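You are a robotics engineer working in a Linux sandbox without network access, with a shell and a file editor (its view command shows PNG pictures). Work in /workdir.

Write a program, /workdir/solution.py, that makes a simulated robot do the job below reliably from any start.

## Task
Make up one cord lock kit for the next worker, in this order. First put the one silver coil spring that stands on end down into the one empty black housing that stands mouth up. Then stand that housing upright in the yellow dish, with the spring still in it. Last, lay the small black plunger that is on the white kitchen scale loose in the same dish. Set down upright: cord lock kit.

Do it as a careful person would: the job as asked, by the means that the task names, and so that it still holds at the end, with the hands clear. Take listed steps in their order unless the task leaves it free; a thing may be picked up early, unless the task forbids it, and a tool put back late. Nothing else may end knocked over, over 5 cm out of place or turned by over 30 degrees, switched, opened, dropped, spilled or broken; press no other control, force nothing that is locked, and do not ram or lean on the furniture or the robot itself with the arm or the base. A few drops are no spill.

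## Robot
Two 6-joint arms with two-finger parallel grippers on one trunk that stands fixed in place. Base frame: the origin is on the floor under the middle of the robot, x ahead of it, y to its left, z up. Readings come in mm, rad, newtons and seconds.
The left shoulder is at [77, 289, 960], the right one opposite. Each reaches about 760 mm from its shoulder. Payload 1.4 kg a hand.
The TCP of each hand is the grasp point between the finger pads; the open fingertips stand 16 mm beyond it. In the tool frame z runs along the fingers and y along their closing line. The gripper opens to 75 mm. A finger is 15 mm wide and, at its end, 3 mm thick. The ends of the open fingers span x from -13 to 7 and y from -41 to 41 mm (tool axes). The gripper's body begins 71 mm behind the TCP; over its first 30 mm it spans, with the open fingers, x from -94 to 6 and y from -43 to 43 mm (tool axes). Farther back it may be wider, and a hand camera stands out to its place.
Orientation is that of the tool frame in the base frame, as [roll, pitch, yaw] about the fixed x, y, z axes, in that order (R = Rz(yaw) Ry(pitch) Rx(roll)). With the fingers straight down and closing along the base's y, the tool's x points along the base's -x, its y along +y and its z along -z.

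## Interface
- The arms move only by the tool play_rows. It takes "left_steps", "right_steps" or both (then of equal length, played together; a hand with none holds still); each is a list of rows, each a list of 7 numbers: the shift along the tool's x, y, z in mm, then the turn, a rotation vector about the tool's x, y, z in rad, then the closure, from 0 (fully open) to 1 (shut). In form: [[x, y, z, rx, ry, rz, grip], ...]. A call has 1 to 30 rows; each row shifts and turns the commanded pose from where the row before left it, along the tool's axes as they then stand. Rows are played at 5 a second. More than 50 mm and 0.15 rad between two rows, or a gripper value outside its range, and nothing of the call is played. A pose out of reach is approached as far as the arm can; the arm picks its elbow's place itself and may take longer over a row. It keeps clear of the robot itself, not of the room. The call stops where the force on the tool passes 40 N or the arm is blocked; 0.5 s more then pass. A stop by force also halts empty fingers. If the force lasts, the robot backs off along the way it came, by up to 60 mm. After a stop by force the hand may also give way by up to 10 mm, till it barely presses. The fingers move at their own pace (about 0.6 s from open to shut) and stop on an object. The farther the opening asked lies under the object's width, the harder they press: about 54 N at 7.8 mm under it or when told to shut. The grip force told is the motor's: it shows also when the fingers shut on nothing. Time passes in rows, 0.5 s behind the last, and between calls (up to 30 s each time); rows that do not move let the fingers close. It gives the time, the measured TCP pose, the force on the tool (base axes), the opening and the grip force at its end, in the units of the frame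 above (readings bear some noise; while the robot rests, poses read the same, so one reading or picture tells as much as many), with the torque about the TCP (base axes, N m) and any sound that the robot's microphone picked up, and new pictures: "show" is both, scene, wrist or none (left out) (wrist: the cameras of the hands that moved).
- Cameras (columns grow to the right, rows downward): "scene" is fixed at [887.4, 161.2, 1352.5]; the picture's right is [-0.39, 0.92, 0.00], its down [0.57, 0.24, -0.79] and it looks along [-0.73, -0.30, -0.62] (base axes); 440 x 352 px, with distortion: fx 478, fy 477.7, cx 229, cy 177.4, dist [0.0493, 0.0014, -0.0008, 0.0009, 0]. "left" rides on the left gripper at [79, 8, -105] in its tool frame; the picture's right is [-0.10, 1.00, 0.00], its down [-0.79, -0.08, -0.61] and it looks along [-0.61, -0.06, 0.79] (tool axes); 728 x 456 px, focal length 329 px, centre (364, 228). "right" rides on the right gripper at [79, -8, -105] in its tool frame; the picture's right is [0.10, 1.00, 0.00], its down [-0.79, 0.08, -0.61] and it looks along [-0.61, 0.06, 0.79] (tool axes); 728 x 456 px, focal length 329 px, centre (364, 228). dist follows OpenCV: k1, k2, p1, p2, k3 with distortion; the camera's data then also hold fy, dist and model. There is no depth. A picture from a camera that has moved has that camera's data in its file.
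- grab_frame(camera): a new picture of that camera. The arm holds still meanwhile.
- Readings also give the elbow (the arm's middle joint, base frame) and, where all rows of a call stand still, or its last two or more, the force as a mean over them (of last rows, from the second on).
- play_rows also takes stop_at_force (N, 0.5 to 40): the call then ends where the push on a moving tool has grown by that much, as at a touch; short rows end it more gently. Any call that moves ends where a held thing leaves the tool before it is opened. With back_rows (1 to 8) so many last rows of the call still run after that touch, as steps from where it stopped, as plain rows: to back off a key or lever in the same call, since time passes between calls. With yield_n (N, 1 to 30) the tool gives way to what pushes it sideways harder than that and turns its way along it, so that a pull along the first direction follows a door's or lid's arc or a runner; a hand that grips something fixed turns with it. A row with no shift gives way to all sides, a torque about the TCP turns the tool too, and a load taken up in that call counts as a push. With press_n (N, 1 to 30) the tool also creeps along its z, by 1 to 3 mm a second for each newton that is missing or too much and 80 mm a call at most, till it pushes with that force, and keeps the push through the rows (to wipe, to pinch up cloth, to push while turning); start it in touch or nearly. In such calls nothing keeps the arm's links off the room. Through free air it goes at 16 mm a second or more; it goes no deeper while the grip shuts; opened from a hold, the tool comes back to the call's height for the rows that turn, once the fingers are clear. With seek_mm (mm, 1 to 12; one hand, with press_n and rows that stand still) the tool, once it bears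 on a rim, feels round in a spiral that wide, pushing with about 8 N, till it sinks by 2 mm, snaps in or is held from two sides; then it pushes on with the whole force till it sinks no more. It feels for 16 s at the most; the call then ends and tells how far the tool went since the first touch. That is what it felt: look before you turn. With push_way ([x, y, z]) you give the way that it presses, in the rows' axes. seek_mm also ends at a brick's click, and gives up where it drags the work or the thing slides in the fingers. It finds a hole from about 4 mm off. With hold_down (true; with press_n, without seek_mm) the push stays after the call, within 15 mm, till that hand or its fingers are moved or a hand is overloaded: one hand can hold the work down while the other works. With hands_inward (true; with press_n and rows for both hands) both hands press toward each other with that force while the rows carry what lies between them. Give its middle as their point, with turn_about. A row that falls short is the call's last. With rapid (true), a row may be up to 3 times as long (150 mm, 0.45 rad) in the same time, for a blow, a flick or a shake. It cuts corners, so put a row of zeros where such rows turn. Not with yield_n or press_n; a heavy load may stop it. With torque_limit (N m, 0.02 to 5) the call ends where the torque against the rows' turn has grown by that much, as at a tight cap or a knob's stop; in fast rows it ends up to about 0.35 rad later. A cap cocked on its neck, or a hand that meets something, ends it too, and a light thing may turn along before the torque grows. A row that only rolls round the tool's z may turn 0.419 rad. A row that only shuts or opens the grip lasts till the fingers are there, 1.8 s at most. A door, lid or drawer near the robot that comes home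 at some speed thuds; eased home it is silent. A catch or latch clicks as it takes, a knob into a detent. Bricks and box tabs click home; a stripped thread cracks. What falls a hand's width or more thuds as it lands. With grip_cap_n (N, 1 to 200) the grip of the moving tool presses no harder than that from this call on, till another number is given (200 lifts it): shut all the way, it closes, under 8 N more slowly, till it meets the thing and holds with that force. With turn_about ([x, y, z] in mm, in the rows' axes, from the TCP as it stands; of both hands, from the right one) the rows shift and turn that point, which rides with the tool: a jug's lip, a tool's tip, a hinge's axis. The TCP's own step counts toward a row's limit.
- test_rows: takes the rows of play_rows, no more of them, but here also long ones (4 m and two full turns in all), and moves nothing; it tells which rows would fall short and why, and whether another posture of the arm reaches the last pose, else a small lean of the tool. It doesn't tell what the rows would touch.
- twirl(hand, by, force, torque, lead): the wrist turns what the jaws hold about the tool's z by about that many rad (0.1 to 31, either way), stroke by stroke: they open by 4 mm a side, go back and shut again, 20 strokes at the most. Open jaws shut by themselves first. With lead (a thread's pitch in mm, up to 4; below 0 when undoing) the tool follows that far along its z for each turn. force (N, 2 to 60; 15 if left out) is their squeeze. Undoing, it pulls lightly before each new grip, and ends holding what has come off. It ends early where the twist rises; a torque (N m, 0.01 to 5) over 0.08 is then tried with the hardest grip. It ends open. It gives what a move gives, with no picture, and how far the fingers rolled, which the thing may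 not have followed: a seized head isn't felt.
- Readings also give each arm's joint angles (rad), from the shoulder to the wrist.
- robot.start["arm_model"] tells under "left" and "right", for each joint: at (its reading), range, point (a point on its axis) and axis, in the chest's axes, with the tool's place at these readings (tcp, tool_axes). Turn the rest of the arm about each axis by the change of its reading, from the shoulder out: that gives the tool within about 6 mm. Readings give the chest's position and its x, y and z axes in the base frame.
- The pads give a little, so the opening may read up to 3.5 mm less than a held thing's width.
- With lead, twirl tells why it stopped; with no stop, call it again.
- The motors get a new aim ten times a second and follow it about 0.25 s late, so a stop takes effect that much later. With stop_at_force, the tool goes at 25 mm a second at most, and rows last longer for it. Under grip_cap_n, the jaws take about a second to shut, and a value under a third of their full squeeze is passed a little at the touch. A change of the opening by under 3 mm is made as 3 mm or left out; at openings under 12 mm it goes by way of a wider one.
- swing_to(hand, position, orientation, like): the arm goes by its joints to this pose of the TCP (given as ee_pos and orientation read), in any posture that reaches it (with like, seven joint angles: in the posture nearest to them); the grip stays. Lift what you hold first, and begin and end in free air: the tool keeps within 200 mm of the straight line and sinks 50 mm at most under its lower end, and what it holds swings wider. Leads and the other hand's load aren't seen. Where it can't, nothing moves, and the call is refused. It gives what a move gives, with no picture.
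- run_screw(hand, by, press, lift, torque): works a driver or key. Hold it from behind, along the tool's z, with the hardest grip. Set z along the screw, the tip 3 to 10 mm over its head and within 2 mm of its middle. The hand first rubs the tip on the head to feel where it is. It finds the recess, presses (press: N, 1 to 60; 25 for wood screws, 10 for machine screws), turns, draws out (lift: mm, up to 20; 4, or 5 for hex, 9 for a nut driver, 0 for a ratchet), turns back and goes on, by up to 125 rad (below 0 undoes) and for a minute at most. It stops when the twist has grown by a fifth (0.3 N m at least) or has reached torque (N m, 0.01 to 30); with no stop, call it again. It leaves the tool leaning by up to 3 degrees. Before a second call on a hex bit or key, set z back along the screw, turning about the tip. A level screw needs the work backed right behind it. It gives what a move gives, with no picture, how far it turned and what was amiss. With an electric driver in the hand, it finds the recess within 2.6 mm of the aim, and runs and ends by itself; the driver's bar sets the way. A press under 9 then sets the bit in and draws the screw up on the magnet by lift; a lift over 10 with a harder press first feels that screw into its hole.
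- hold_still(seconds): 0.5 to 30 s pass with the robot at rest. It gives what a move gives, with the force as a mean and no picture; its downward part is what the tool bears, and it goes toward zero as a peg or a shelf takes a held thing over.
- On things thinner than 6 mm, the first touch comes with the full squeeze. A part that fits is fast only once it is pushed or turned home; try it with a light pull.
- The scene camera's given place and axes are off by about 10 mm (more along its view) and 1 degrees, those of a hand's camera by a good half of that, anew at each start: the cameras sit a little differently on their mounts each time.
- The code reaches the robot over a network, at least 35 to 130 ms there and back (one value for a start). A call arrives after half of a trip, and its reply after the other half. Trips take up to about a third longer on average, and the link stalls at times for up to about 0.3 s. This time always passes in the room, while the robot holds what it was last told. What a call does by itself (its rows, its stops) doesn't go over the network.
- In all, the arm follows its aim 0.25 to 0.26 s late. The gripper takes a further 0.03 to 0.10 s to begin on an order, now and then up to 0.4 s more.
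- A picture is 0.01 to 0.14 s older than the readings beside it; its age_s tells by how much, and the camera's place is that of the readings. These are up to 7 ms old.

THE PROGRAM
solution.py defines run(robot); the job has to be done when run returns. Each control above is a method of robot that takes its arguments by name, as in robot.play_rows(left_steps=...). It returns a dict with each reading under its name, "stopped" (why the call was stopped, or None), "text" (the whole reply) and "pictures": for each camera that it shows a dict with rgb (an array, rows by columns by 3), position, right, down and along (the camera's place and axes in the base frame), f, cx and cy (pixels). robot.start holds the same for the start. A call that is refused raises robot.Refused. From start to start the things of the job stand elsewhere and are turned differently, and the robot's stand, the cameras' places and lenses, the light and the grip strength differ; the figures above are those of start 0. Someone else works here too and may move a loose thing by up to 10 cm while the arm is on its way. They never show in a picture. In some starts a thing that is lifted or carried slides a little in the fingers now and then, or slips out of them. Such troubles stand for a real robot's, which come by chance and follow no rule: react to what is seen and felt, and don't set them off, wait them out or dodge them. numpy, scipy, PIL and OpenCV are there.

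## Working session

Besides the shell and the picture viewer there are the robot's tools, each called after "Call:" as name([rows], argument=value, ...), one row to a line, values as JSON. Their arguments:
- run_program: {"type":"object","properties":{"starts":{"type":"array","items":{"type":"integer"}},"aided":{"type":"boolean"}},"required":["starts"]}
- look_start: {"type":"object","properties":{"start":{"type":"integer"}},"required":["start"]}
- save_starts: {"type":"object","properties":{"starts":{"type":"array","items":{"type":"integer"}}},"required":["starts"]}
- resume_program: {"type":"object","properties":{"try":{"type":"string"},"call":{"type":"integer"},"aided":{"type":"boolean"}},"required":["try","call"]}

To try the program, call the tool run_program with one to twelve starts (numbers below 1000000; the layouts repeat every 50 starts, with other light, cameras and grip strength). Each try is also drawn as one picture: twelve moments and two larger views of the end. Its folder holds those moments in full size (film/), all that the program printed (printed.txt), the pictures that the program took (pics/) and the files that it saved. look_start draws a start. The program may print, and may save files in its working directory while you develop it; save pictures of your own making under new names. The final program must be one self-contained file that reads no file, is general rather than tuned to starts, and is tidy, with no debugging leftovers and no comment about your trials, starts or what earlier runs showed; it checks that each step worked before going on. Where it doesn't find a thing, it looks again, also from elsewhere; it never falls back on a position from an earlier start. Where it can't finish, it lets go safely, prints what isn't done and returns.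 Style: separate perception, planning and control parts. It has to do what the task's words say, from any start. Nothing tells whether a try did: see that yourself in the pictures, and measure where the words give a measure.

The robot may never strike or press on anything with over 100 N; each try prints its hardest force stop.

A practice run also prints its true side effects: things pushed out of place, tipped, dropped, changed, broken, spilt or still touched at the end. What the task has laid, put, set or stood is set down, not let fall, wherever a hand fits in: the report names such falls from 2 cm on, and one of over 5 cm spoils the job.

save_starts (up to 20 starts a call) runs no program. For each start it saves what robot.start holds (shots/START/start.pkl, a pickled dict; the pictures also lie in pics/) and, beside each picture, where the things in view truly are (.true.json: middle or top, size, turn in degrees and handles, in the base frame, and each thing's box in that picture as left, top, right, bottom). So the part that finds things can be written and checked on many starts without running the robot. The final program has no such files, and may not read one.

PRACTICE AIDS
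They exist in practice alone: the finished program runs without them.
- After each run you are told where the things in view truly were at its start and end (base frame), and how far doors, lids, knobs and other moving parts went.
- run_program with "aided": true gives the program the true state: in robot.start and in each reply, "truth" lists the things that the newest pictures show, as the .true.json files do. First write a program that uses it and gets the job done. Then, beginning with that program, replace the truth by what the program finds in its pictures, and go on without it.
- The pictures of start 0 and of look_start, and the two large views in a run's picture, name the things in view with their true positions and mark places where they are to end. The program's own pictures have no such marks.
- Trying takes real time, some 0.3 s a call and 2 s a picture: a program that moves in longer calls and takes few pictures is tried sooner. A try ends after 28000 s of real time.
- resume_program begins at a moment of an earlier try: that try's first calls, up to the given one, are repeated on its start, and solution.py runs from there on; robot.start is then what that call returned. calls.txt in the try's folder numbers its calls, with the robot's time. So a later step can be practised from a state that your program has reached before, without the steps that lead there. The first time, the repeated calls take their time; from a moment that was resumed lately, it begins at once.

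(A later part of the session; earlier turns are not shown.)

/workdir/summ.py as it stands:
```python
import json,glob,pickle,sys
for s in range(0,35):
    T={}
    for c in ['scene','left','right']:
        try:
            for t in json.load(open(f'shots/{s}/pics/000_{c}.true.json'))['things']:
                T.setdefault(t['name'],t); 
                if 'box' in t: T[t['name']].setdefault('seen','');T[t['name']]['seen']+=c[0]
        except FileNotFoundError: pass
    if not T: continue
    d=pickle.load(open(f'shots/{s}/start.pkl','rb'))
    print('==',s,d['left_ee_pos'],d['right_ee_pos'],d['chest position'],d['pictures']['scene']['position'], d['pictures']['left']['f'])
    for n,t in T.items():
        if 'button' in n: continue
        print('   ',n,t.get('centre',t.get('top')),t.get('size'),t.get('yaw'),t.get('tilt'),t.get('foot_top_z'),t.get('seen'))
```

```bash
cd /workdir; python3 summ.py | tail -n +231 | grep -v -e pocket -e "bottle cap" -e "yellow dish"; cat > mont.py <<'E'
import cv2,sys,numpy as np
def mont(starts,out):
    rows=[]
    for s in starts:
        ims=[cv2.imread(f'shots/{s}/pics/000_{c}.png') for c in ['scene','left','right']]
        ims[0]=cv2.resize(ims[0],(570,456))
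        r=np.hstack(ims); cv2.putText(r,str(s),(5,25),0,1,(0,255,0),2); rows.append(r)
    cv2.imwrite(out,np.vstack(rows))
mont([int(a) for a in sys.argv[1:]],'m.png')
E
python3 mont.py 1 2 3 4
```

```text
    hand brush [739.0, -90.0, 789.0] [284.0, 36.0, 78.0] -180.0 0 [750.0, 828.0] sr
== 24 [260.5, 78.5, 982.6] [324.5, -224.0, 1013.7] [-0.1, 0.0, 960.1] [ 794.5 -262.  1517.2] 328.6
    coil spring [391.0, -117.0, 758.0] [6.0, 6.0, 17.0] 65.0 0 [750.0, 767.0] lr
    cord lock housing with spring [442.0, -169.0, 762.0] [19.0, 12.0, 24.0] -128.0 0 [750.0, 774.0] slr
    cord lock plunger [416.0, 104.0, 771.0] [11.0, 6.0, 19.0] 90.0 90 [768.0, 774.0] slr
    kitchen scale [450.0, 134.0, 759.0] [170.0, 220.0, 18.0] 90.0 0 [750.0, 768.0] slr
    yellow parts dish [621.0, -52.0, 769.0] [120.0, 117.0, 37.0] 75.0 0 [750.0, 787.0] slr
    hand brush [750.0, -156.0, 789.0] [284.0, 36.0, 78.0] 180.0 0 [750.0, 828.0] sr
== 25 [327.4, 63.8, 945.7] [304.1, -137.7, 970.3] [-0.0, -0.0, 959.8] [ 799.8 -398.6 1319.1] 328.6
    coil spring [348.0, -3.0, 758.0] [6.0, 6.0, 17.0] -17.0 0 [750.0, 767.0] lr
    cord lock housing with spring [404.0, -121.0, 762.0] [19.0, 12.0, 24.0] -4.0 0 [750.0, 774.0] slr
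    cord lock plunger [366.0, 76.0, 771.0] [11.0, 6.0, 19.0] 90.0 90 [768.0, 774.0] slr
    kitchen scale [400.0, 106.0, 759.0] [170.0, 220.0, 18.0] 90.0 0 [750.0, 768.0] slr
    yellow parts dish [520.0, -62.0, 769.0] [120.0, 117.0, 37.0] -10.0 0 [750.0, 787.0] slr
    green drinking bottle [600.0, 256.0, 849.0] [70.0, 70.0, 198.0] 90.0 0 [750.0, 948.0] slr
    hand brush [700.0, -184.0, 789.0] [284.0, 36.0, 78.0] 180.0 0 [750.0, 828.0] sr
== 26 [272.8, 25.1, 945.0] [282.6, -274.5, 1022.9] [0.0, -0.0, 959.9] [ 681.4 -374.2 1493.4] 328.6
    coil spring [264.0, -192.0, 758.0] [6.0, 6.0, 17.0] -118.0 0 [750.0, 767.0] lr
    cord lock housing with spring [367.0, -187.0, 762.0] [19.0, 12.0, 24.0] -145.0 0 [750.0, 774.0] slr
    cord lock plunger [366.0, 73.0, 771.0] [11.0, 6.0, 19.0] 90.0 90 [768.0, 774.0] slr
    kitchen scale [400.0, 103.0, 759.0] [170.0, 220.0, 18.0] 90.0 0 [750.0, 768.0] slr
    yellow parts dish [536.0, -70.0, 769.0] [120.0, 117.0, 37.0] 78.0 0 [750.0, 787.0] slr
    green drinking bottle [600.0, 253.0, 849.0] [70.0, 70.0, 198.0] 90.0 0 [750.0, 948.0] slr
== 27 [327.9, 71.3, 944.4] [340.0, -198.4, 943.8] [-0.0, 0.1, 960.1] [ 692.2  459.1 1458.9] 328.6
    coil spring [441.0, -146.0, 758.0] [6.0, 6.0, 17.0] 164.0 0 [750.0, 767.0] lr
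    cord lock housing with spring [471.0, -29.0, 762.0] [19.0, 12.0, 24.0] -103.0 0 [750.0, 774.0] slr
    cord lock plunger [590.0, 70.0, 771.0] [11.0, 6.0, 19.0] 90.0 90 [768.0, 774.0] slr
    kitchen scale [624.0, 100.0, 759.0] [170.0, 220.0, 18.0] 90.0 0 [750.0, 768.0] slr
    yellow parts dish [689.0, -172.0, 769.0] [120.0, 117.0, 37.0] 172.0 0 [750.0, 787.0] sr
== 28 [345.0, 194.1, 944.3] [317.1, -103.6, 978.5] [-0.0, 0.1, 960.2] [ 849.1 -150.1 1357.7] 328.6
    coil spring [283.0, -112.0, 758.0] [6.0, 6.0, 17.0] -82.0 0 [750.0, 767.0] r
    cord lock housing with spring [397.0, 101.0, 762.0] [19.0, 12.0, 24.0] -114.0 0 [750.0, 774.0] slr
    cord lock plunger [366.0, 184.0, 771.0] [11.0, 6.0, 19.0] 90.0 90 [768.0, 774.0] slr
    kitchen scale [400.0, 214.0, 759.0] [170.0, 220.0, 18.0] 90.0 0 [750.0, 768.0] slr
    yellow parts dish [454.0, -76.0, 769.0] [120.0, 117.0, 37.0] 23.0 0 [750.0, 787.0] slr
    green drinking bottle [600.0, 364.0, 849.0] [70.0, 70.0, 198.0] 90.0 0 [750.0, 948.0] r
    hand brush [700.0, -76.0, 789.0] [284.0, 36.0, 78.0] -180.0 0 [750.0, 828.0] slr
== 29 [270.4, 27.3, 973.9] [285.4, -172.1, 1023.1] [0.1, 0.0, 959.9] [1256.   360.8 1482.3] 328.6
    coil spring [283.0, -247.0, 758.0] [6.0, 6.0, 17.0] 161.0 0 [750.0, 767.0] lr
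    cord lock housing with spring [416.0, -114.0, 762.0] [19.0, 12.0, 24.0] -56.0 0 [750.0, 774.0] slr
    cord lock plunger [378.0, 70.0, 771.0] [11.0, 6.0, 19.0] 90.0 90 [768.0, 774.0] slr
    kitchen scale [412.0, 100.0, 759.0] [170.0, 220.0, 18.0] 90.0 0 [750.0, 768.0] slr
    green drinking bottle [612.0, 250.0, 849.0] [70.0, 70.0, 198.0] 90.0 0 [750.0, 948.0] sr
    yellow parts dish [627.0, -71.0, 769.0] [120.0, 117.0, 37.0] -130.0 0 [750.0, 787.0] slr
    hand brush [712.0, -190.0, 789.0] [284.0, 36.0, 78.0] 180.0 0 [750.0, 828.0] sr
== 30 [284.4, 176.8, 1019.0] [268.1, -48.4, 975.1] [0.0, 0.1, 959.8] [ 951.2   22.9 1349.5] 328.6
    coil spring [360.0, -17.0, 758.0] [6.0, 6.0, 17.0] -111.0 0 [750.0, 767.0] lr
    cord lock housing with spring [384.0, 80.0, 762.0] [19.0, 12.0, 24.0] 79.0 0 [750.0, 774.0] slr
    cord lock plunger [495.0, 170.0, 771.0] [11.0, 6.0, 19.0] 90.0 90 [768.0, 774.0] sl
    kitchen scale [529.0, 200.0, 759.0] [170.0, 220.0, 18.0] 90.0 0 [750.0, 768.0] slr
    yellow parts dish [559.0, 12.0, 769.0] [120.0, 117.0, 37.0] -97.0 0 [750.0, 787.0] slr
== 31 [264.8, 64.7, 976.9] [313.9, -238.2, 1025.1] [0.0, -0.0, 959.8] [ 516.6  155.4 1636.9] 328.6
    coil spring [389.0, -215.0, 758.0] [6.0, 6.0, 17.0] 74.0 0 [750.0, 767.0] lr
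    cord lock housing with spring [386.0, -161.0, 762.0] [19.0, 12.0, 24.0] -81.0 0 [750.0, 774.0] slr
    cord lock plunger [429.0, 70.0, 771.0] [11.0, 6.0, 19.0] 90.0 90 [768.0, 774.0] slr
    kitchen scale [463.0, 100.0, 759.0] [170.0, 220.0, 18.0] 90.0 0 [750.0, 768.0] slr
== 32 [366.1, 148.2, 944.5] [357.1, -164.6, 944.2] [0.0, -0.1, 960.1] [ 775.    80.3 1479.4] 328.6
    coil spring [325.0, -170.0, 758.0] [6.0, 6.0, 17.0] 165.0 0 [750.0, 767.0] r
    cord lock housing with spring [362.0, -19.0, 762.0] [19.0, 12.0, 24.0] -112.0 0 [750.0, 774.0] slr
    cord lock plunger [452.0, 70.0, 771.0] [11.0, 6.0, 19.0] 90.0 90 [768.0, 774.0] sllr
    kitchen scale [486.0, 100.0, 759.0] [170.0, 220.0, 18.0] 90.0 0 [750.0, 768.0] slr
    yellow parts dish [480.0, -100.0, 769.0] [120.0, 117.0, 37.0] -50.0 0 [750.0, 787.0] slr
    green drinking bottle [686.0, 250.0, 849.0] [70.0, 70.0, 198.0] 90.0 0 [750.0, 948.0] lr
    cord lock housing [590.0, 440.0, 756.0] [19.0, 12.0, 24.0] 119.0 90 [750.0, 762.0] lllllrrrr
    hand brush [786.0, -190.0, 789.0] [284.0, 36.0, 78.0] 180.0 0 [750.0, 828.0] lr
== 33 [313.7, 110.4, 944.1] [373.5, -221.3, 943.7] [0.0, 0.0, 959.9] [ 826.2  -97.7 1423.9] 328.6
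    coil spring [421.0, -12.0, 758.0] [6.0, 6.0, 17.0] 149.0 0 [750.0, 767.0] lr
    cord lock housing with spring [296.0, -68.0, 762.0] [19.0, 12.0, 24.0] -103.0 0 [750.0, 774.0] slr
    cord lock plunger [366.0, 127.0, 771.0] [11.0, 6.0, 19.0] 90.0 90 [768.0, 774.0] sl
    kitchen scale [400.0, 157.0, 759.0] [170.0, 220.0, 18.0] 90.0 0 [750.0, 768.0] slr
    yellow parts dish [462.0, -132.0, 769.0] [120.0, 117.0, 37.0] 128.0 0 [750.0, 787.0] slr
    hand brush [700.0, -133.0, 789.0] [284.0, 36.0, 78.0] 180.0 0 [750.0, 828.0] sr
    green drinking bottle [600.0, 307.0, 849.0] [70.0, 70.0, 198.0] 90.0 0 [750.0, 948.0] slr
== 34 [269.7, 45.7, 944.2] [321.7, -226.7, 943.8] [-0.1, 0.2, 960.0] [1023.   118.3 1313.1] 328.6
    coil spring [354.0, -120.0, 758.0] [6.0, 6.0, 17.0] 136.0 0 [750.0, 767.0] lr
    cord lock housing with spring [339.0, -192.0, 762.0] [19.0, 12.0, 24.0] 69.0 0 [750.0, 774.0] slr
    cord lock plunger [366.0, 30.0, 771.0] [11.0, 6.0, 19.0] 90.0 90 [768.0, 774.0] slr
    kitchen scale [400.0, 60.0, 759.0] [170.0, 220.0, 18.0] 90.0 0 [750.0, 768.0] slr
    hand brush [700.0, -230.0, 789.0] [284.0, 36.0, 78.0] 180.0 0 [750.0, 828.0] sr
    yellow parts dish [633.0, -111.0, 769.0] [120.0, 117.0, 37.0] -172.0 0 [750.0, 787.0] slr
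    green drinking bottle [600.0, 210.0, 849.0] [70.0, 70.0, 198.0] 90.0 0 [750.0, 948.0] slr
```

View /workdir/m.png

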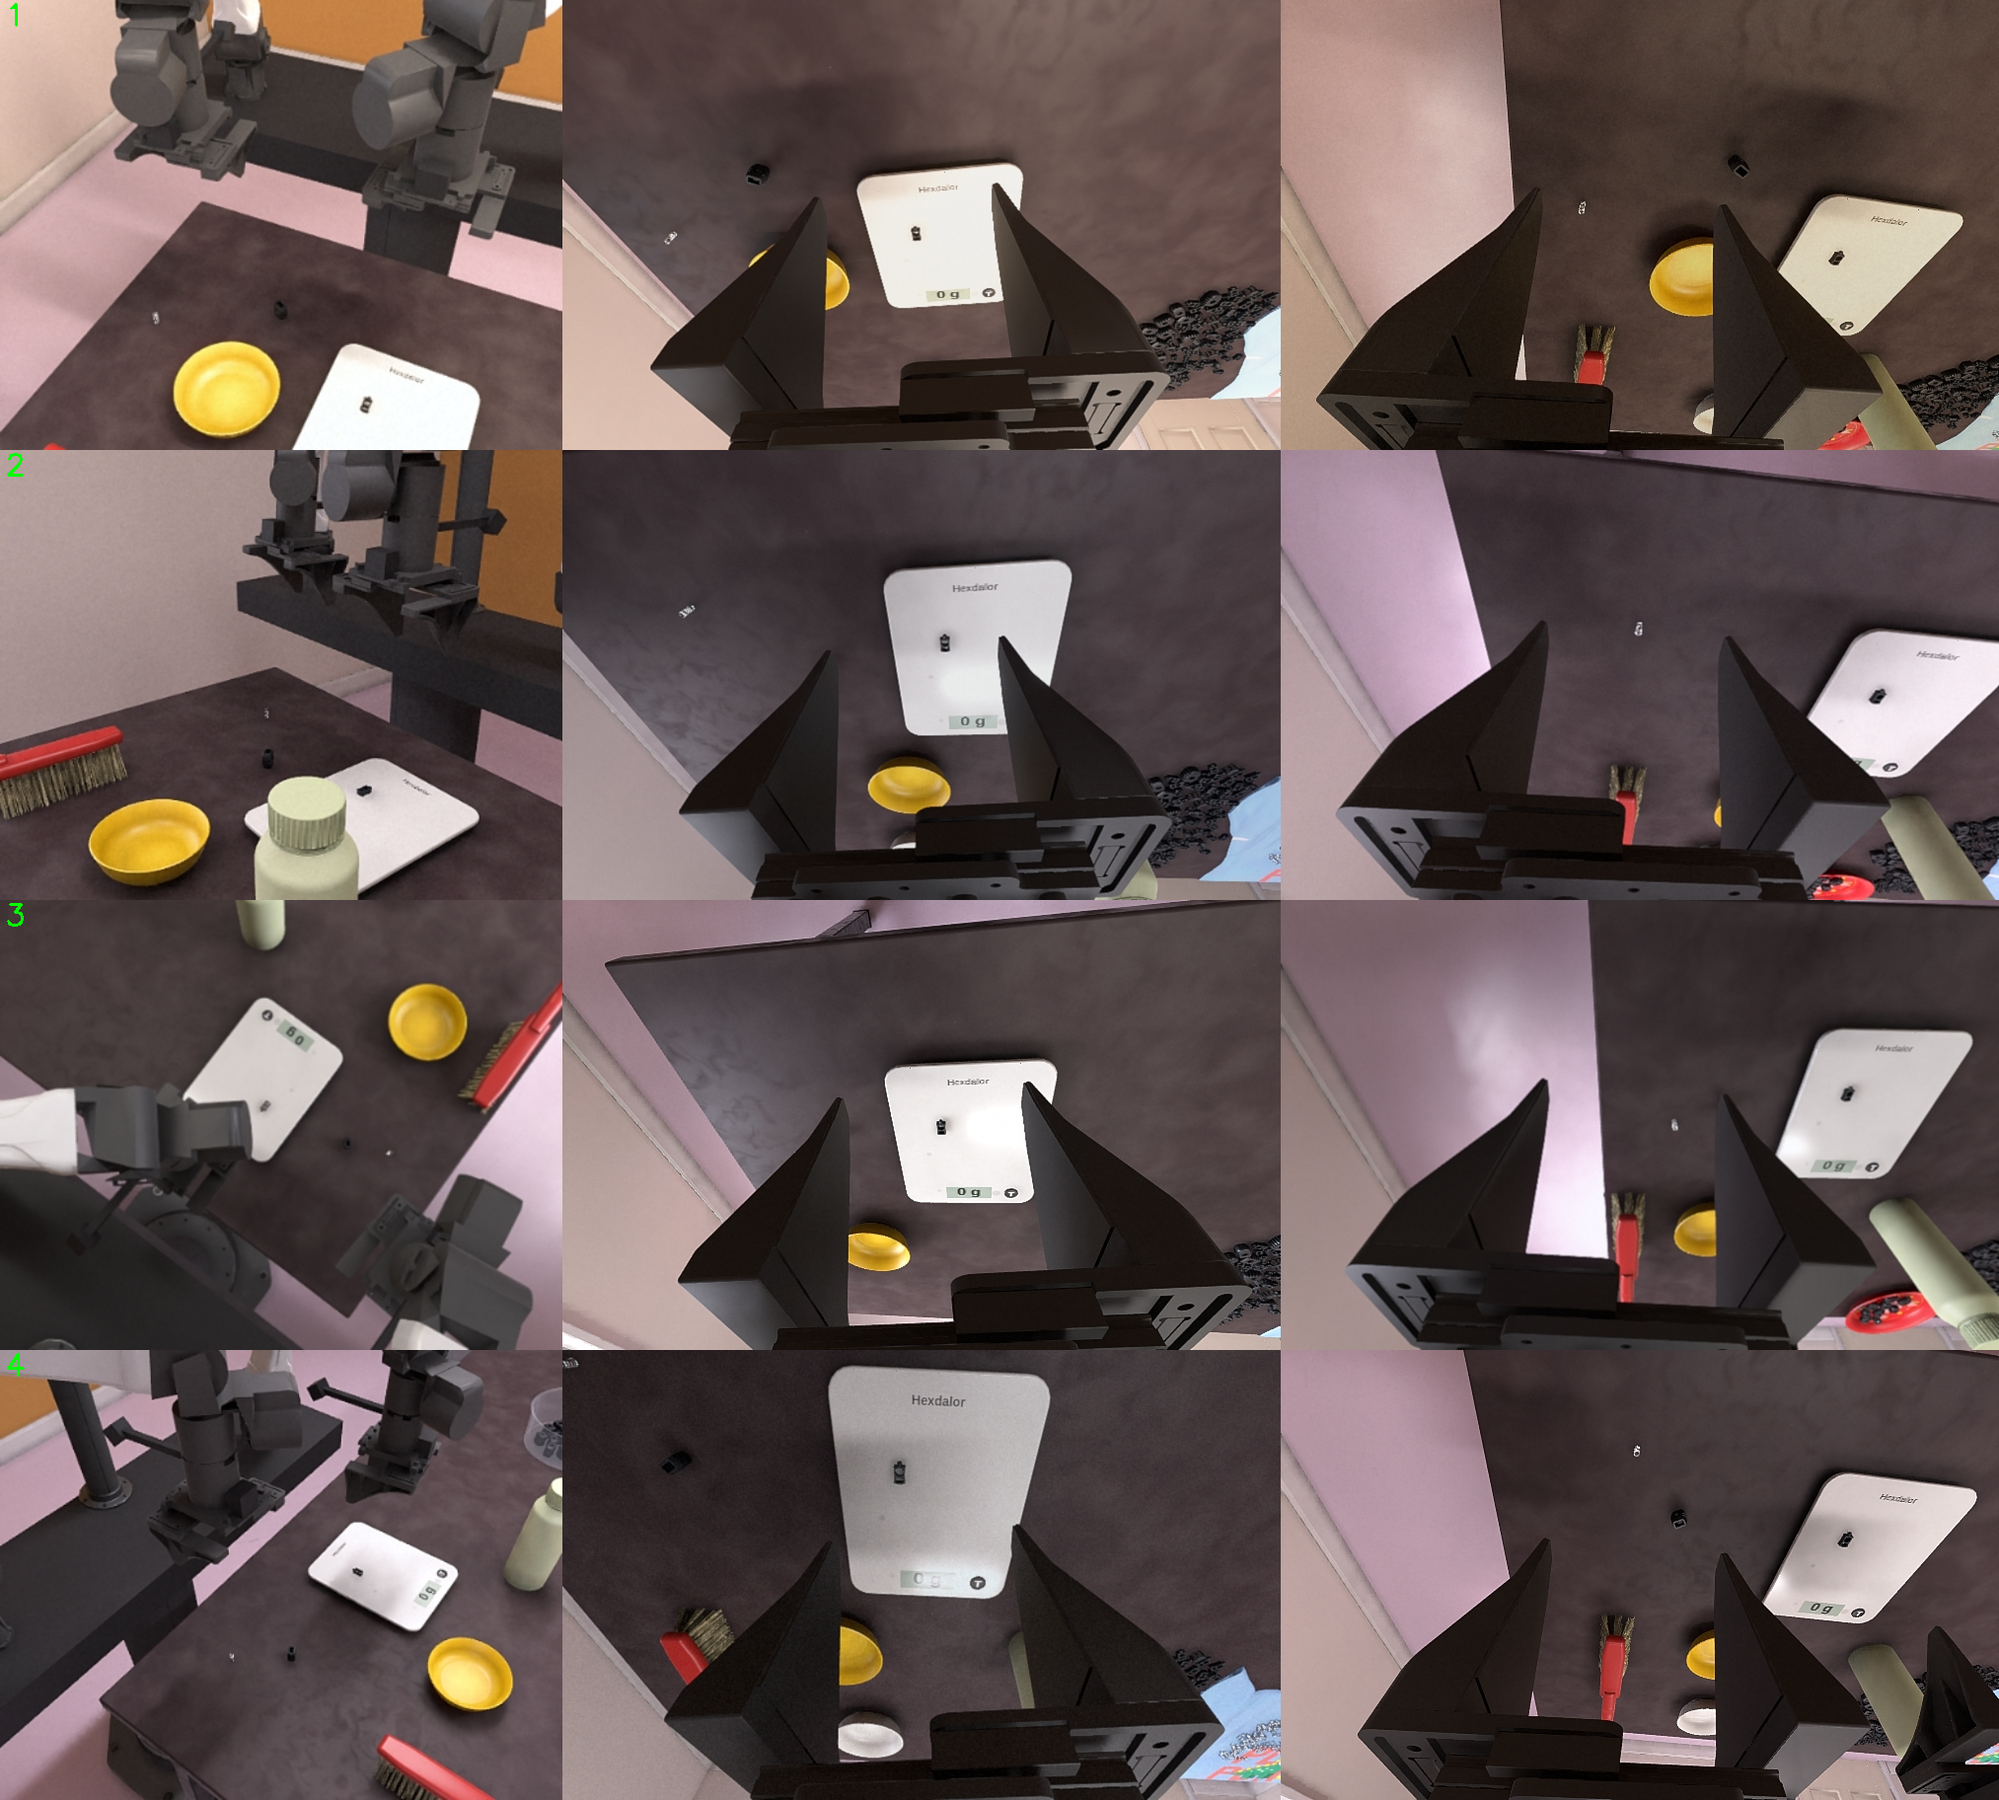

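```bash
cd /workdir; cat > solution.py <<'E'
import numpy as np, pickle, time
from scipy.spatial.transform import Rotation as Rot
LOG=[]
def pose(r,h): return np.array(r[h+'_ee_pos'],float), Rot.from_euler('xyz',r[h+'_orientation']).as_matrix()
def down(yaw): return Rot.from_euler('z',yaw).as_matrix()@np.diag([-1.,1,-1])
def run(robot):
    h='right'
    T={t['name']:t for t in robot.start['truth']} if isinstance(robot.start['truth'],list) else robot.start['truth']
    print(robot.start['truth'])
    st={'p':pose(robot.start,h)[0],'R':pose(robot.start,h)[1],'g':0}
    LOG.append(('start',None,robot.start))
    def go(p,R,g=None,show='none',step=40,tag='',**kw):
        g=st['g'] if g is None else g
        rv=Rot.from_matrix(st['R'].T@R).as_rotvec()
        n=int(max(1,np.ceil(np.linalg.norm(p-st['p'])/step),np.ceil(np.linalg.norm(rv)/0.14)))
        rows=[];Rc=st['R']
        for i in range(n):
            rows.append(list(Rc.T@((p-st['p'])/n))+list(rv/n)+[g]); Rc=Rc@Rot.from_rotvec(rv/n).as_matrix()
        t=time.time()
        r=robot.play_rows(**{h+'_steps':[[float(x) for x in w] for w in rows]},show=show,**kw)
        st.update(p=np.array(p,float),R=R,g=g)
        mp,mR=pose(r,h)
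        print(tag,'cmd',np.round(p,1),'err',np.round(mp-p,1),np.round(np.degrees(Rot.from_matrix(mR@R.T).as_rotvec()),2),'F',r[h+'_contact_force'],'w',r[h+'_width'],r['clock'],r['stopped'],round(time.time()-t,1))
        LOG.append((tag,dict(st),r))
        return r
    r=go(st['p'],st['R'],tag='zero'); print(r['text']); print(r.keys())
    go(st['p'],st['R'],tag='zero')
    hs=np.array(T['cord lock housing with spring']['centre']); yaw=np.radians((T['cord lock housing with spring']['yaw']+90)%180-90)
    R=down(yaw)
    go(hs+[0,0,150],R,show='wrist',tag='h150')
    go(hs+[0,0,90],R,show='wrist',tag='h90')
    go(hs+[0,0,55],R,show='wrist',tag='h55')
    go(st['p'],R,g=0.75,show='wrist',tag='g75')
    go(st['p'],R,g=0.92,show='wrist',tag='g92')
    go(st['p'],R,g=1,show='wrist',tag='g100')
    for i in range(8): go(st['p']+[0,1,0],R,tag='y+')
    for i in range(8): go(st['p']+[0,-1,0],R,tag='y-')
    for i in range(8): go(st['p']+[1,0,0],R,tag='x+')
    for i in range(8): go(st['p']+[-1,0,0],R,tag='x-')
    for i in range(8): go(st['p']+[0,0,1],R,tag='z+')
    for i in range(8): go(st['p']+[0,0,-1],R,tag='z-')
    sp=np.array(T['coil spring']['centre'])
    go(hs+[0,0,100],R,g=0.6,tag='up')
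    go(sp+[0,0,100],R,show='wrist',tag='s100')
    go(sp+[0,0,50],R,show='both',tag='s50')
    pickle.dump(LOG,open('log.pkl','wb'))
E
```

```text
(no output)
```

Call:
run_program(starts=[0], aided=true)

```text
start 0: the program ran to its end; ended at 48 s after 59 calls; force stops 0; side effects: none; picture: runs/003_start0/film.png
truly, at the start (base frame, mm): coil spring middle [368.0, -2.0, 758.0], turned -159.0 degrees; housing pocket top [412.0, -138.0, 752.0], turned 159.0 degrees; cord lock housing with spring middle [412.0, -138.0, 762.0], turned 159.0 degrees; yellow dish top [511.0, -135.0, 757.0], turned -19.0 degrees; cord lock plunger middle [416.0, 92.0, 771.0], turned 90.0 degrees; kitchen scale middle [450.0, 122.0, 759.0], turned 90.0 degrees; kitchen scale tare button middle [536.0, 177.0, 769.0], slid to -0.0 (shut 0.0, open 2.0); yellow parts dish middle [511.0, -135.0, 769.0], turned -19.0 degrees; green drinking bottle middle [650.0, 272.0, 849.0], turned 90.0 degrees; hand brush middle [750.0, -168.0, 789.0], turned 180.0 degrees
truly, at the end (base frame, mm): coil spring middle [368.0, -2.0, 758.0], turned -159.0 degrees; housing pocket top [412.0, -138.0, 752.0], turned 159.0 degrees; cord lock housing with spring middle [412.0, -138.0, 762.0], turned 159.0 degrees; yellow dish top [511.0, -135.0, 757.0], turned -19.0 degrees; cord lock plunger middle [416.0, 92.0, 771.0], turned 90.0 degrees; kitchen scale middle [450.0, 122.0, 759.0], turned 90.0 degrees; yellow parts dish middle [511.0, -135.0, 769.0], turned -19.0 degrees; kitchen scale tare button middle [536.0, 177.0, 769.0], slid to -0.0 (shut 0.0, open 2.0); hand brush middle [750.0, -168.0, 789.0], turned 180.0 degrees; green drinking bottle middle [650.0,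 272.0, 849.0], turned 90.0 degrees
truly, parts that move: kitchen scale tare button slides from 0 (shut) to 2 (open) mm: -0 at the start, -0 to -0 on the way, -0 at the end
, 1.1, 0.2] w 0.0 29.2 None 1.2
x- cmd [ 415. -138.  817.] err [ 0.   0.8 -0.7] [-0.04  0.14 -0.18] F [2.7, 1.3, 0.5] w 0.0 29.9 None 0.9
x- cmd [ 414. -138.  817.] err [-1.3  0.2 -2.4] [-0.2   0.38 -0.12] F [7.1, 2.3, -1.9] w 0.0 30.7 None 1.0
x- cmd [ 413. -138.  817.] err [-1.6 -0.2 -3.9] [-0.21  0.51 -0.23] F [3.8, 2.2, -0.5] w 0.0 31.4 None 0.9
x- cmd [ 412. -138.  817.] err [-2.1 -0.7 -4.8] [-0.27  0.66 -0.12] F [4.4, 1.7, -0.5] w 0.0 32.2 None 1.0
z+ cmd [ 412. -138.  818.] err [-2.5 -0.6 -5.5] [-0.23  0.77 -0.12] F [1.4, -0.2, -1.9] w 0.0 33.0 None 1.5
z+ cmd [ 412. -138.  819.] err [-2.  -1.  -6.1] [-0.27  0.66 -0.17] F [2.2, 1.2, -2.0] w 0.0 33.7 None 1.0
z+ cmd [ 412. -138.  820.] err [-2.2 -0.4 -6.1] [-0.17  0.62 -0.12] F [2.6, 0.1, -1.2] w 0.0 34.5 None 0.8
z+ cmd [ 412. -138.  821.] err [-2.2 -0.4 -7.1] [-0.17  0.62 -0.12] F [2.4, 1.8, -1.3] w 0.0 35.2 None 0.8
z+ cmd [ 412. -138.  822.] err [-3.1 -0.6 -7.5] [-0.32  0.86 -0.12] F [-0.5, 0.3, -3.6] w 0.0 36.0 None 0.8
z+ cmd [ 412. -138.  823.] err [-2.8  0.  -7.4] [-0.32  0.86 -0.  ] F [0.6, -0.4, -1.6] w 0.0 36.8 None 0.8
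z+ cmd [ 412. -138.  824.] err [-2.5 -0.4 -7.1] [-0.32  0.86 -0.06] F [0.4, 0.1, -2.3] w 0.0 37.5 None 0.9
z+ cmd [ 412. -138.  825.] err [-2.3 -1.1 -7.5] [-0.39  1.01 -0.11] F [-0.5, 0.0, -2.7] w 0.0 38.3 None 1.5
z- cmd [ 412. -138.  824.] err [-1.9 -1.4 -6.6] [-0.32  0.86 -0.17] F [-2.0, -0.7, -1.7] w 0.0 39.0 None 1.1
z- cmd [ 412. -138.  823.] err [-2.1 -0.7 -5.5] [-0.32  0.86 -0.06] F [3.0, 1.1, -1.9] w 0.0 39.8 None 1.0
z- cmd [ 412. -138.  822.] err [-1.8 -0.9 -4.6] [-0.32  0.86 -0.06] F [1.2, 0.7, -1.5] w 0.0 40.5 None 1.0
z- cmd [ 412. -138.  821.] err [-1.7 -0.7 -3.7] [-0.32  0.86 -0.06] F [1.7, 0.5, -0.6] w 0.0 41.3 None 1.1
z- cmd [ 412. -138.  820.] err [-1.3 -0.5 -2.8] [-0.23  0.76 -0.06] F [1.4, 0.2, -0.8] w 0.0 42.1 None 1.1
z- cmd [ 412. -138.  819.] err [-0.1  0.  -2.7] [-0.2   0.38 -0.12] F [1.5, 0.4, -0.4] w 0.0 42.8 None 1.1
z- cmd [ 412. -138.  818.] err [ 0.   0.3 -1.7] [-0.09  0.34 -0.12] F [2.7, 1.1, -1.0] w 0.0 43.6 None 1.6
z- cmd [ 412. -138.  817.] err [ 0.8  0.5 -0.7] [-0.02  0.19 -0.12] F [1.4, 0.8, -0.1] w 0.0 44.4 None 0.9
up cmd [ 412. -138.  862.] err [-1.3 -0.9 -4.4] [-0.32  0.86 -0.12] F [-0.3, -0.7, -2.8] w 30.0 45.3 None 1.5
s100 cmd [368.  -2. 858.] err [ 2.7 -1.5  3.5] [ 0.46 -0.18 -0.  ] F [-8.4, -7.9, -0.8] w 30.0 46.7 None 2.8
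s50 cmd [368.  -2. 808.] err [3.7 2.1 6.4] [ 0.61 -0.42  0.11] F [-1.8, -1.8, 2.1] w 30.0 47.6 None 2.8
```

```bash
cd /workdir; ls runs/003_start0 runs/003_start0/pics; cut -c1-260 runs/003_start0/printed.txt | head -62; head -5 runs/003_start0/calls.txt
```

```text
runs/003_start0:
calls.txt
film
film.png
log.pkl
pics
printed.txt
solution.py

runs/003_start0/pics:
000_left.json
000_left.png
000_right.json
000_right.png
000_scene.json
000_scene.png
003_right.json
003_right.png
004_right.json
004_right.png
005_right.json
005_right.png
006_right.json
006_right.png
008_right.json
008_right.png
009_right.json
009_right.png
066_right.json
066_right.png
067_right.json
067_right.png
067_scene.json
067_scene.png
[{'name': 'coil spring', 'centre': [368.0, -2.0, 758.0], 'size': [6.0, 6.0, 17.0], 'yaw': -159.0, 'tilt': 0, 'foot_top_z': [750.0, 767.0]}, {'name': 'housing pocket', 'top': [412.0, -138.0, 752.0], 'size': [11.0, 7.0], 'yaw': 159.0}, {'name': 'cord lock housin
zero cmd [ 324.6 -224.   973.7] err [ 0.1 -0.1  0. ] [0. 0. 0.] F [0.1, 0.5, 0.3] w 74.9 0.8 None 1.2
clock: 0.8
left_ee_pos: [313.6, 110.6, 944.5]
left_orientation: [-3.135, -0.002, 3.14]
left_contact_force: [-0.3, -0.8, 1.1]
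left_mean force: [-0.15, -0.24, 0.35]
left_ft_torque: [0.01, 0.0, 0.02]
left_width: 74.9
left_finger_force: 0.1
left_joint angles: [0.564, 0.312, 0.0, 1.604, 1.222, 1.564, 0.56]
left_elbow: [145.9, 246.0, 1211.2]
right_ee_pos: [324.7, -224.1, 973.7]
right_orientation: [3.133, 0.003, -3.141]
right_contact_force: [0.1, 0.5, 0.3]
right_mean force: [0.3, -0.33, 0.04]
right_ft_torque: [-0.04, 0.01, -0.01]
right_width: 74.9
right_finger_force: 0.0
right_joint angles: [0.237, 0.168, 0.0, 1.669, 1.3, 1.564, 0.237]
right_elbow: [122.0, -285.1, 1220.1]
right joints allow a turn about the tool's z of: [1.92, -2.443]
chest position: [-0.1, 0.1, 959.8]
chest axes: [[1.0, 0.0, 0.0], [0.0, 1.0, 0.0], [0.0, 0.0, 1.0]]
dict_keys(['stopped', 'text', 'clock', 'left_ee_pos', 'left_orientation', 'left_contact_force', 'left_mean force', 'left_ft_torque', 'left_width', 'left_finger_force', 'left_joint angles', 'left_elbow', 'right_ee_pos', 'right_orientation', 'right_contact_force
zero cmd [ 324.6 -224.   973.7] err [ 0.1 -0.1  0. ] [0. 0. 0.] F [0.2, -0.3, 0.4] w 74.9 1.5 None 0.9
h150 cmd [ 412. -138.  912.] err [-2.9 -1.2 -0.7] [ 0.   -0.25 -0.06] F [-7.6, -1.7, -2.5] w 74.9 2.9 None 2.9
h90 cmd [ 412. -138.  852.] err [1.4 0.1 4.6] [ 0.25 -0.71 -0.17] F [-0.2, 0.1, 2.0] w 74.9 3.9 None 2.3
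h55 cmd [ 412. -138.  817.] err [1.3 0.  3.1] [ 0.21 -0.51 -0.23] F [-1.2, -0.1, 1.9] w 74.9 4.6 None 2.0
g75 cmd [ 412. -138.  817.] err [1.1 0.3 3.2] [ 0.21 -0.51 -0.12] F [-0.4, -0.2, 1.1] w 18.7 5.8 None 2.2
g92 cmd [ 412. -138.  817.] err [1.  0.3 3.1] [ 0.21 -0.51 -0.12] F [0.0, -0.2, 0.5] w 5.0 6.8 None 2.6
g100 cmd [ 412. -138.  817.] err [1.  0.3 3.1] [ 0.21 -0.51 -0.12] F [-0.1, -0.6, 0.4] w 0.0 7.7 None 2.2
y+ cmd [ 412. -137.  817.] err [ 0.7 -0.1  2.8] [ 0.15 -0.49 -0.12] F [-2.2, -0.6, 0.4] w 0.0 8.5 None 0.9
y+ cmd [ 412. -136.  817.] err [ 0.5 -0.8  2.9] [ 0.15 -0.49 -0.12] F [-2.0, -0.9, 0.0] w 0.0 9.3 None 0.9
y+ cmd [ 412. -135.  817.] err [ 0.4 -1.7  2.6] [ 0.2  -0.38 -0.  ] F [-2.8, -1.6, 0.2] w 0.0 10.0 None 0.9
y+ cmd [ 412. -134.  817.] err [-0.5 -1.   2.7] [ 0.2  -0.38 -0.  ] F [-3.2, -2.3, 1.0] w 0.0 10.8 None 1.1
y+ cmd [ 412. -133.  817.] err [-0.2 -0.9  2. ] [ 0.2  -0.38 -0.  ] F [-4.1, -1.9, 0.8] w 0.0 11.6 None 1.8
y+ cmd [ 412. -132.  817.] err [-0.5 -1.4  2.2] [ 0.2  -0.38 -0.  ] F [-2.8, -1.4, 0.9] w 0.0 12.3 None 0.9
y+ cmd [ 412. -131.  817.] err [-0.7 -1.4  2.2] [ 0.2  -0.38 -0.  ] F [-3.4, -1.7, 1.0] w 0.0 13.1 None 0.9
y+ cmd [ 412. -130.  817.] err [-0.4 -1.4  2.3] [ 0.2  -0.38 -0.  ] F [-4.0, -2.1, 0.3] w 0.0 13.8 None 0.9
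y- cmd [ 412. -131.  817.] err [-0.1 -1.6  2.3] [ 0.2  -0.38 -0.18] F [1.7, 1.2, -0.1] w 0.0 14.6 None 1.1
y- cmd [ 412. -132.  817.] err [ 0.2 -0.6  2. ] [ 0.2  -0.38 -0.18] F [-3.9, -1.0, 1.1] w 0.0 15.4 None 1.1
y- cmd [ 412. -133.  817.] err [0.  0.7 2.1] [ 0.2  -0.38 -0.12] F [-1.1, -0.9, 0.8] w 0.0 16.1 None 0.9
y- cmd [ 412. -134.  817.] err [0.6 0.6 2.1] [ 0.2  -0.38 -0.18] F [-2.3, -0.4, 0.0] w 0.0 16.9 None 1.5
y- cmd [ 412. -135.  817.] err [0.8 0.7 2.4] [ 0.2  -0.38 -0.18] F [0.8, 1.5, 0.7] w 0.0 17.6 None 0.9
y- cmd [ 412. -136.  817.] err [0.7 1.7 2.3] [ 0.2  -0.38 -0.18] F [-0.1, 0.2, 0.3] w 0.0 18.4 None 0.8
y- cmd [ 412. -137.  817.] err [0.9 2.4 2.2] [ 0.2  -0.38 -0.18] F [-0.4, -0.2, 1.5] w 0.0 19.2 None 1.0
y- cmd [ 412. -138.  817.] err [0.3 2.1 1.4] [ 0.11 -0.29 -0.18] F [1.5, 1.5, 1.2] w 0.0 19.9 None 1.0
x+ cmd [ 413. -138.  817.] err [-0.6  1.7  1.3] [ 0.11 -0.29 -0.18] F [-0.9, 0.1, 0.0] w 0.0 20.7 None 0.9
x+ cmd [ 414. -138.  817.] err [-1.8  1.3  1.4] [ 0.11 -0.29 -0.18] F [-3.4, -1.0, 0.0] w 0.0 21.5 None 0.9
x+ cmd [ 415. -138.  817.] err [-2.7  1.5  1.5] [ 0.11 -0.29 -0.18] F [-4.6, -1.9, 1.0] w 0.0 22.2 None 1.5
x+ cmd [ 416. -138.  817.] err [-0.9  1.4  1.5] [ 0.2  -0.38 -0.18] F [-6.0, -1.2, -0.3] w 0.0 23.0 None 1.0
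x+ cmd [ 417. -138.  817.] err [-1.2  2.   1.5] [ 0.2  -0.38 -0.18] F [-7.5, -2.5, 1.1] w 0.0 23.8 None 0.9
x+ cmd [ 418. -138.  817.] err [-0.3  1.9  1.9] [ 0.15 -0.49 -0.17] F [-4.3, -0.7, 0.0] w 0.0 24.6 None 0.9
x+ cmd [ 419. -138.  817.] err [-0.9  1.6  2.4] [ 0.15 -0.49 -0.17] F [-5.4, -1.4, 0.7] w 0.0 25.3 None 0.8
x+ cmd [ 420. -138.  817.] err [-0.6  1.7  2.6] [ 0.15 -0.49 -0.17] F [-5.0, -0.9, 0.3] w 0.0 26.1 None 0.9
x- cmd [ 419. -138.  817.] err [0.6 1.9 2.7] [ 0.26 -0.53 -0.23] F [-2.6, 0.6, 0.7] w 0.0 26.9 None 0.9
x- cmd [ 418. -138.  817.] err [1.7 1.9 2.7] [ 0.26 -0.53 -0.23] F [-0.7, -0.7, -0.2] w 0.0 27.6 None 1.5
x- cmd [ 417. -138.  817.] err [1.8 2.2 2.4] [ 0.1  -0.47 -0.12] F [4.3, 1.3, 1.1] w 0.0 28.4 None 0.9
x- cmd [ 416. -138.  817.] err [1.5 1.3 1.3] [ 0.02 -0.19 -0.23] F [4.6, 1.1, 0.2] w 0.0 29.2 None 1.2
x- cmd [ 415. -138.  817.] err [ 0.   0.8 -0.7] [-0.04  0.14 -0.18] F [2.7, 1.3, 0.5] w 0.0 29.9 None 0.9
x- cmd [ 414. -138.  817.] err [-1.3  0.2 -2.4] [-0.2   0.38 -0.12] F [7.1, 2.3, -1.9] w 0.0 30.7 None 1.0
1 0.8 s play_rows
2 1.5 s play_rows
3 2.9 s play_rows
4 3.9 s play_rows
5 4.6 s play_rows
```

```bash
cd /workdir; python3 -c "
import cv2,numpy as np
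P='runs/003_start0/pics/'
g=lambda n:(255*(cv2.imread(P+n+'.png')/255.)**0.7).astype(np.uint8)
a=np.vstack([np.hstack([g('004_right'),g('005_right')]),np.hstack([g('006_right'),g('009_right')]),np.hstack([g('066_right'),g('067_right')])])
cv2.imwrite('m.png',a)"
```

```text
(no output)
```

View /workdir/m.png

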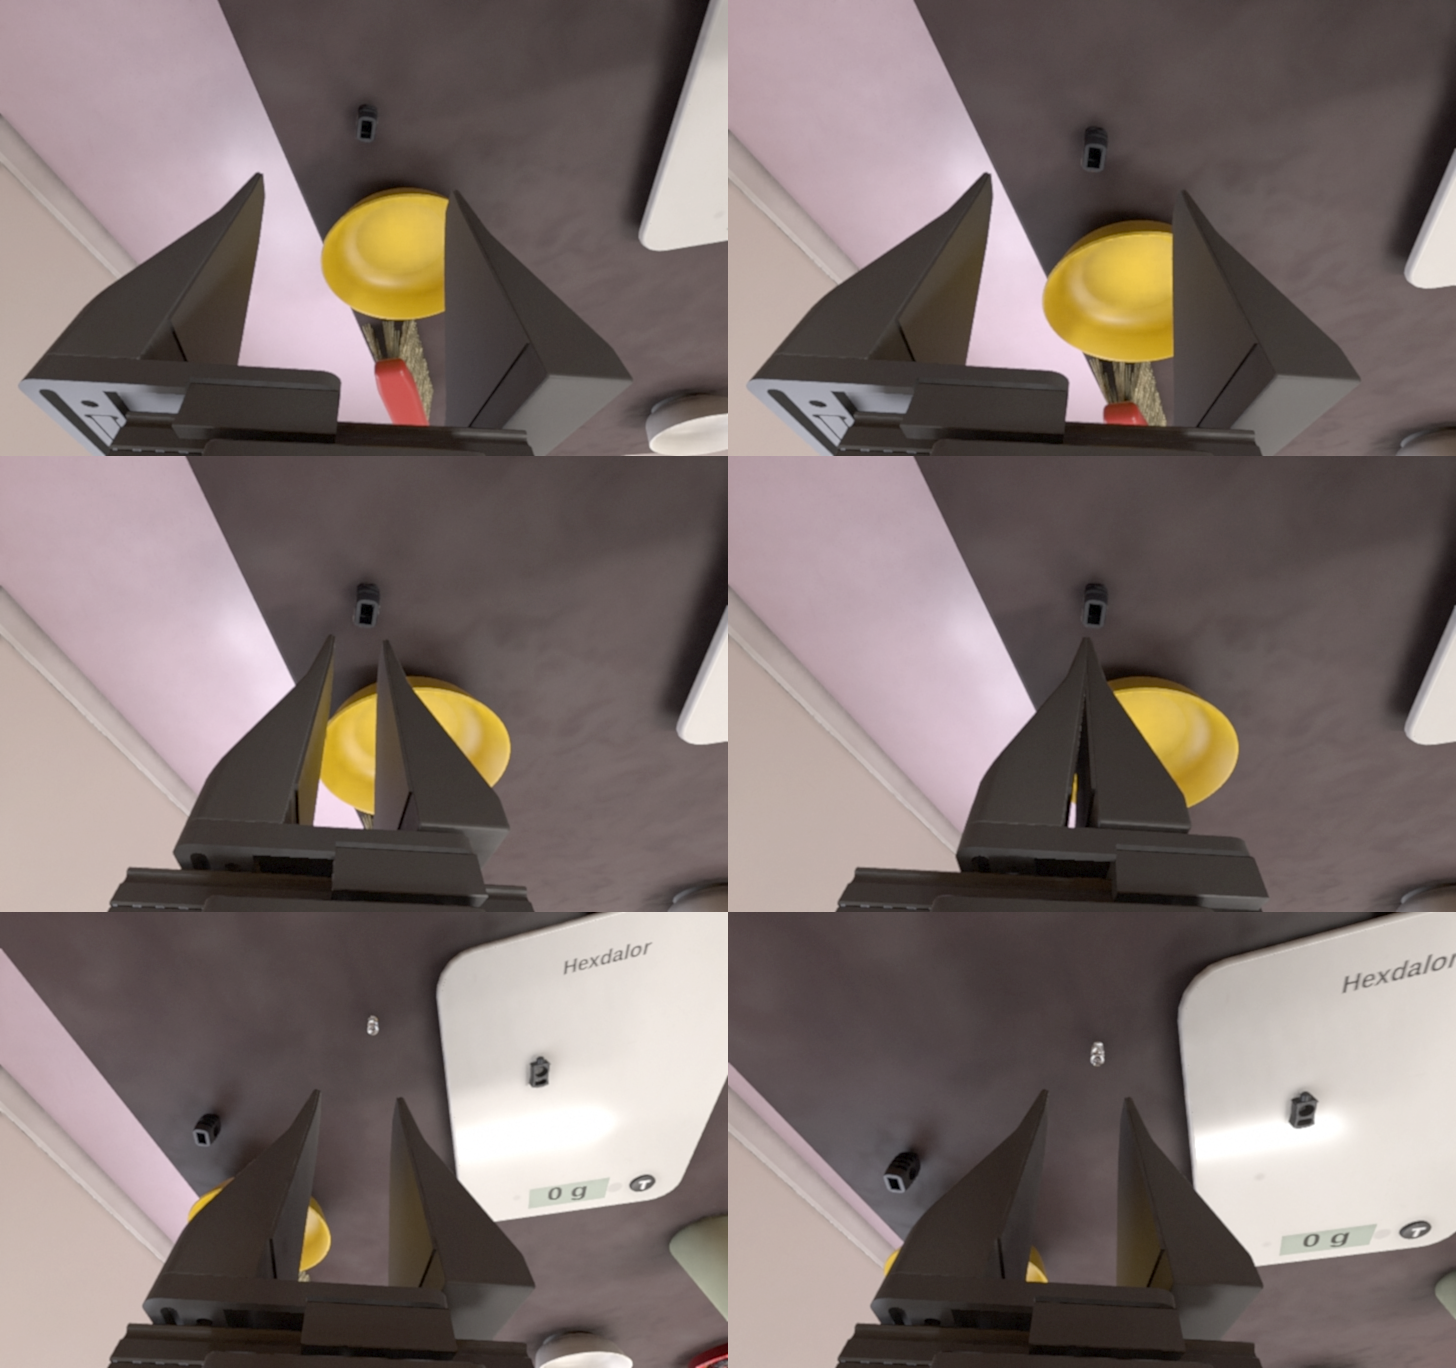

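```bash
cd /workdir; python3 -c "
import cv2,numpy as np
P='runs/003_start0/pics/'
def g(n,x,y,w=50,k=5):
    a=(255*(cv2.imread(P+n+'.png')/255.)**0.6).astype(np.uint8)[y-w:y+w,x-w:x+w]
    return cv2.resize(a,None,fx=k,fy=k,interpolation=cv2.INTER_CUBIC)
a=np.vstack([np.hstack([g('006_right',362,170),g('009_right',362,170),g('067_right',362,165)]),np.hstack([g('067_right',175,260),g('067_right',575,198),g('005_right',262,200)])])
cv2.imwrite('m.png',a)"
```

```text
(no output)
```

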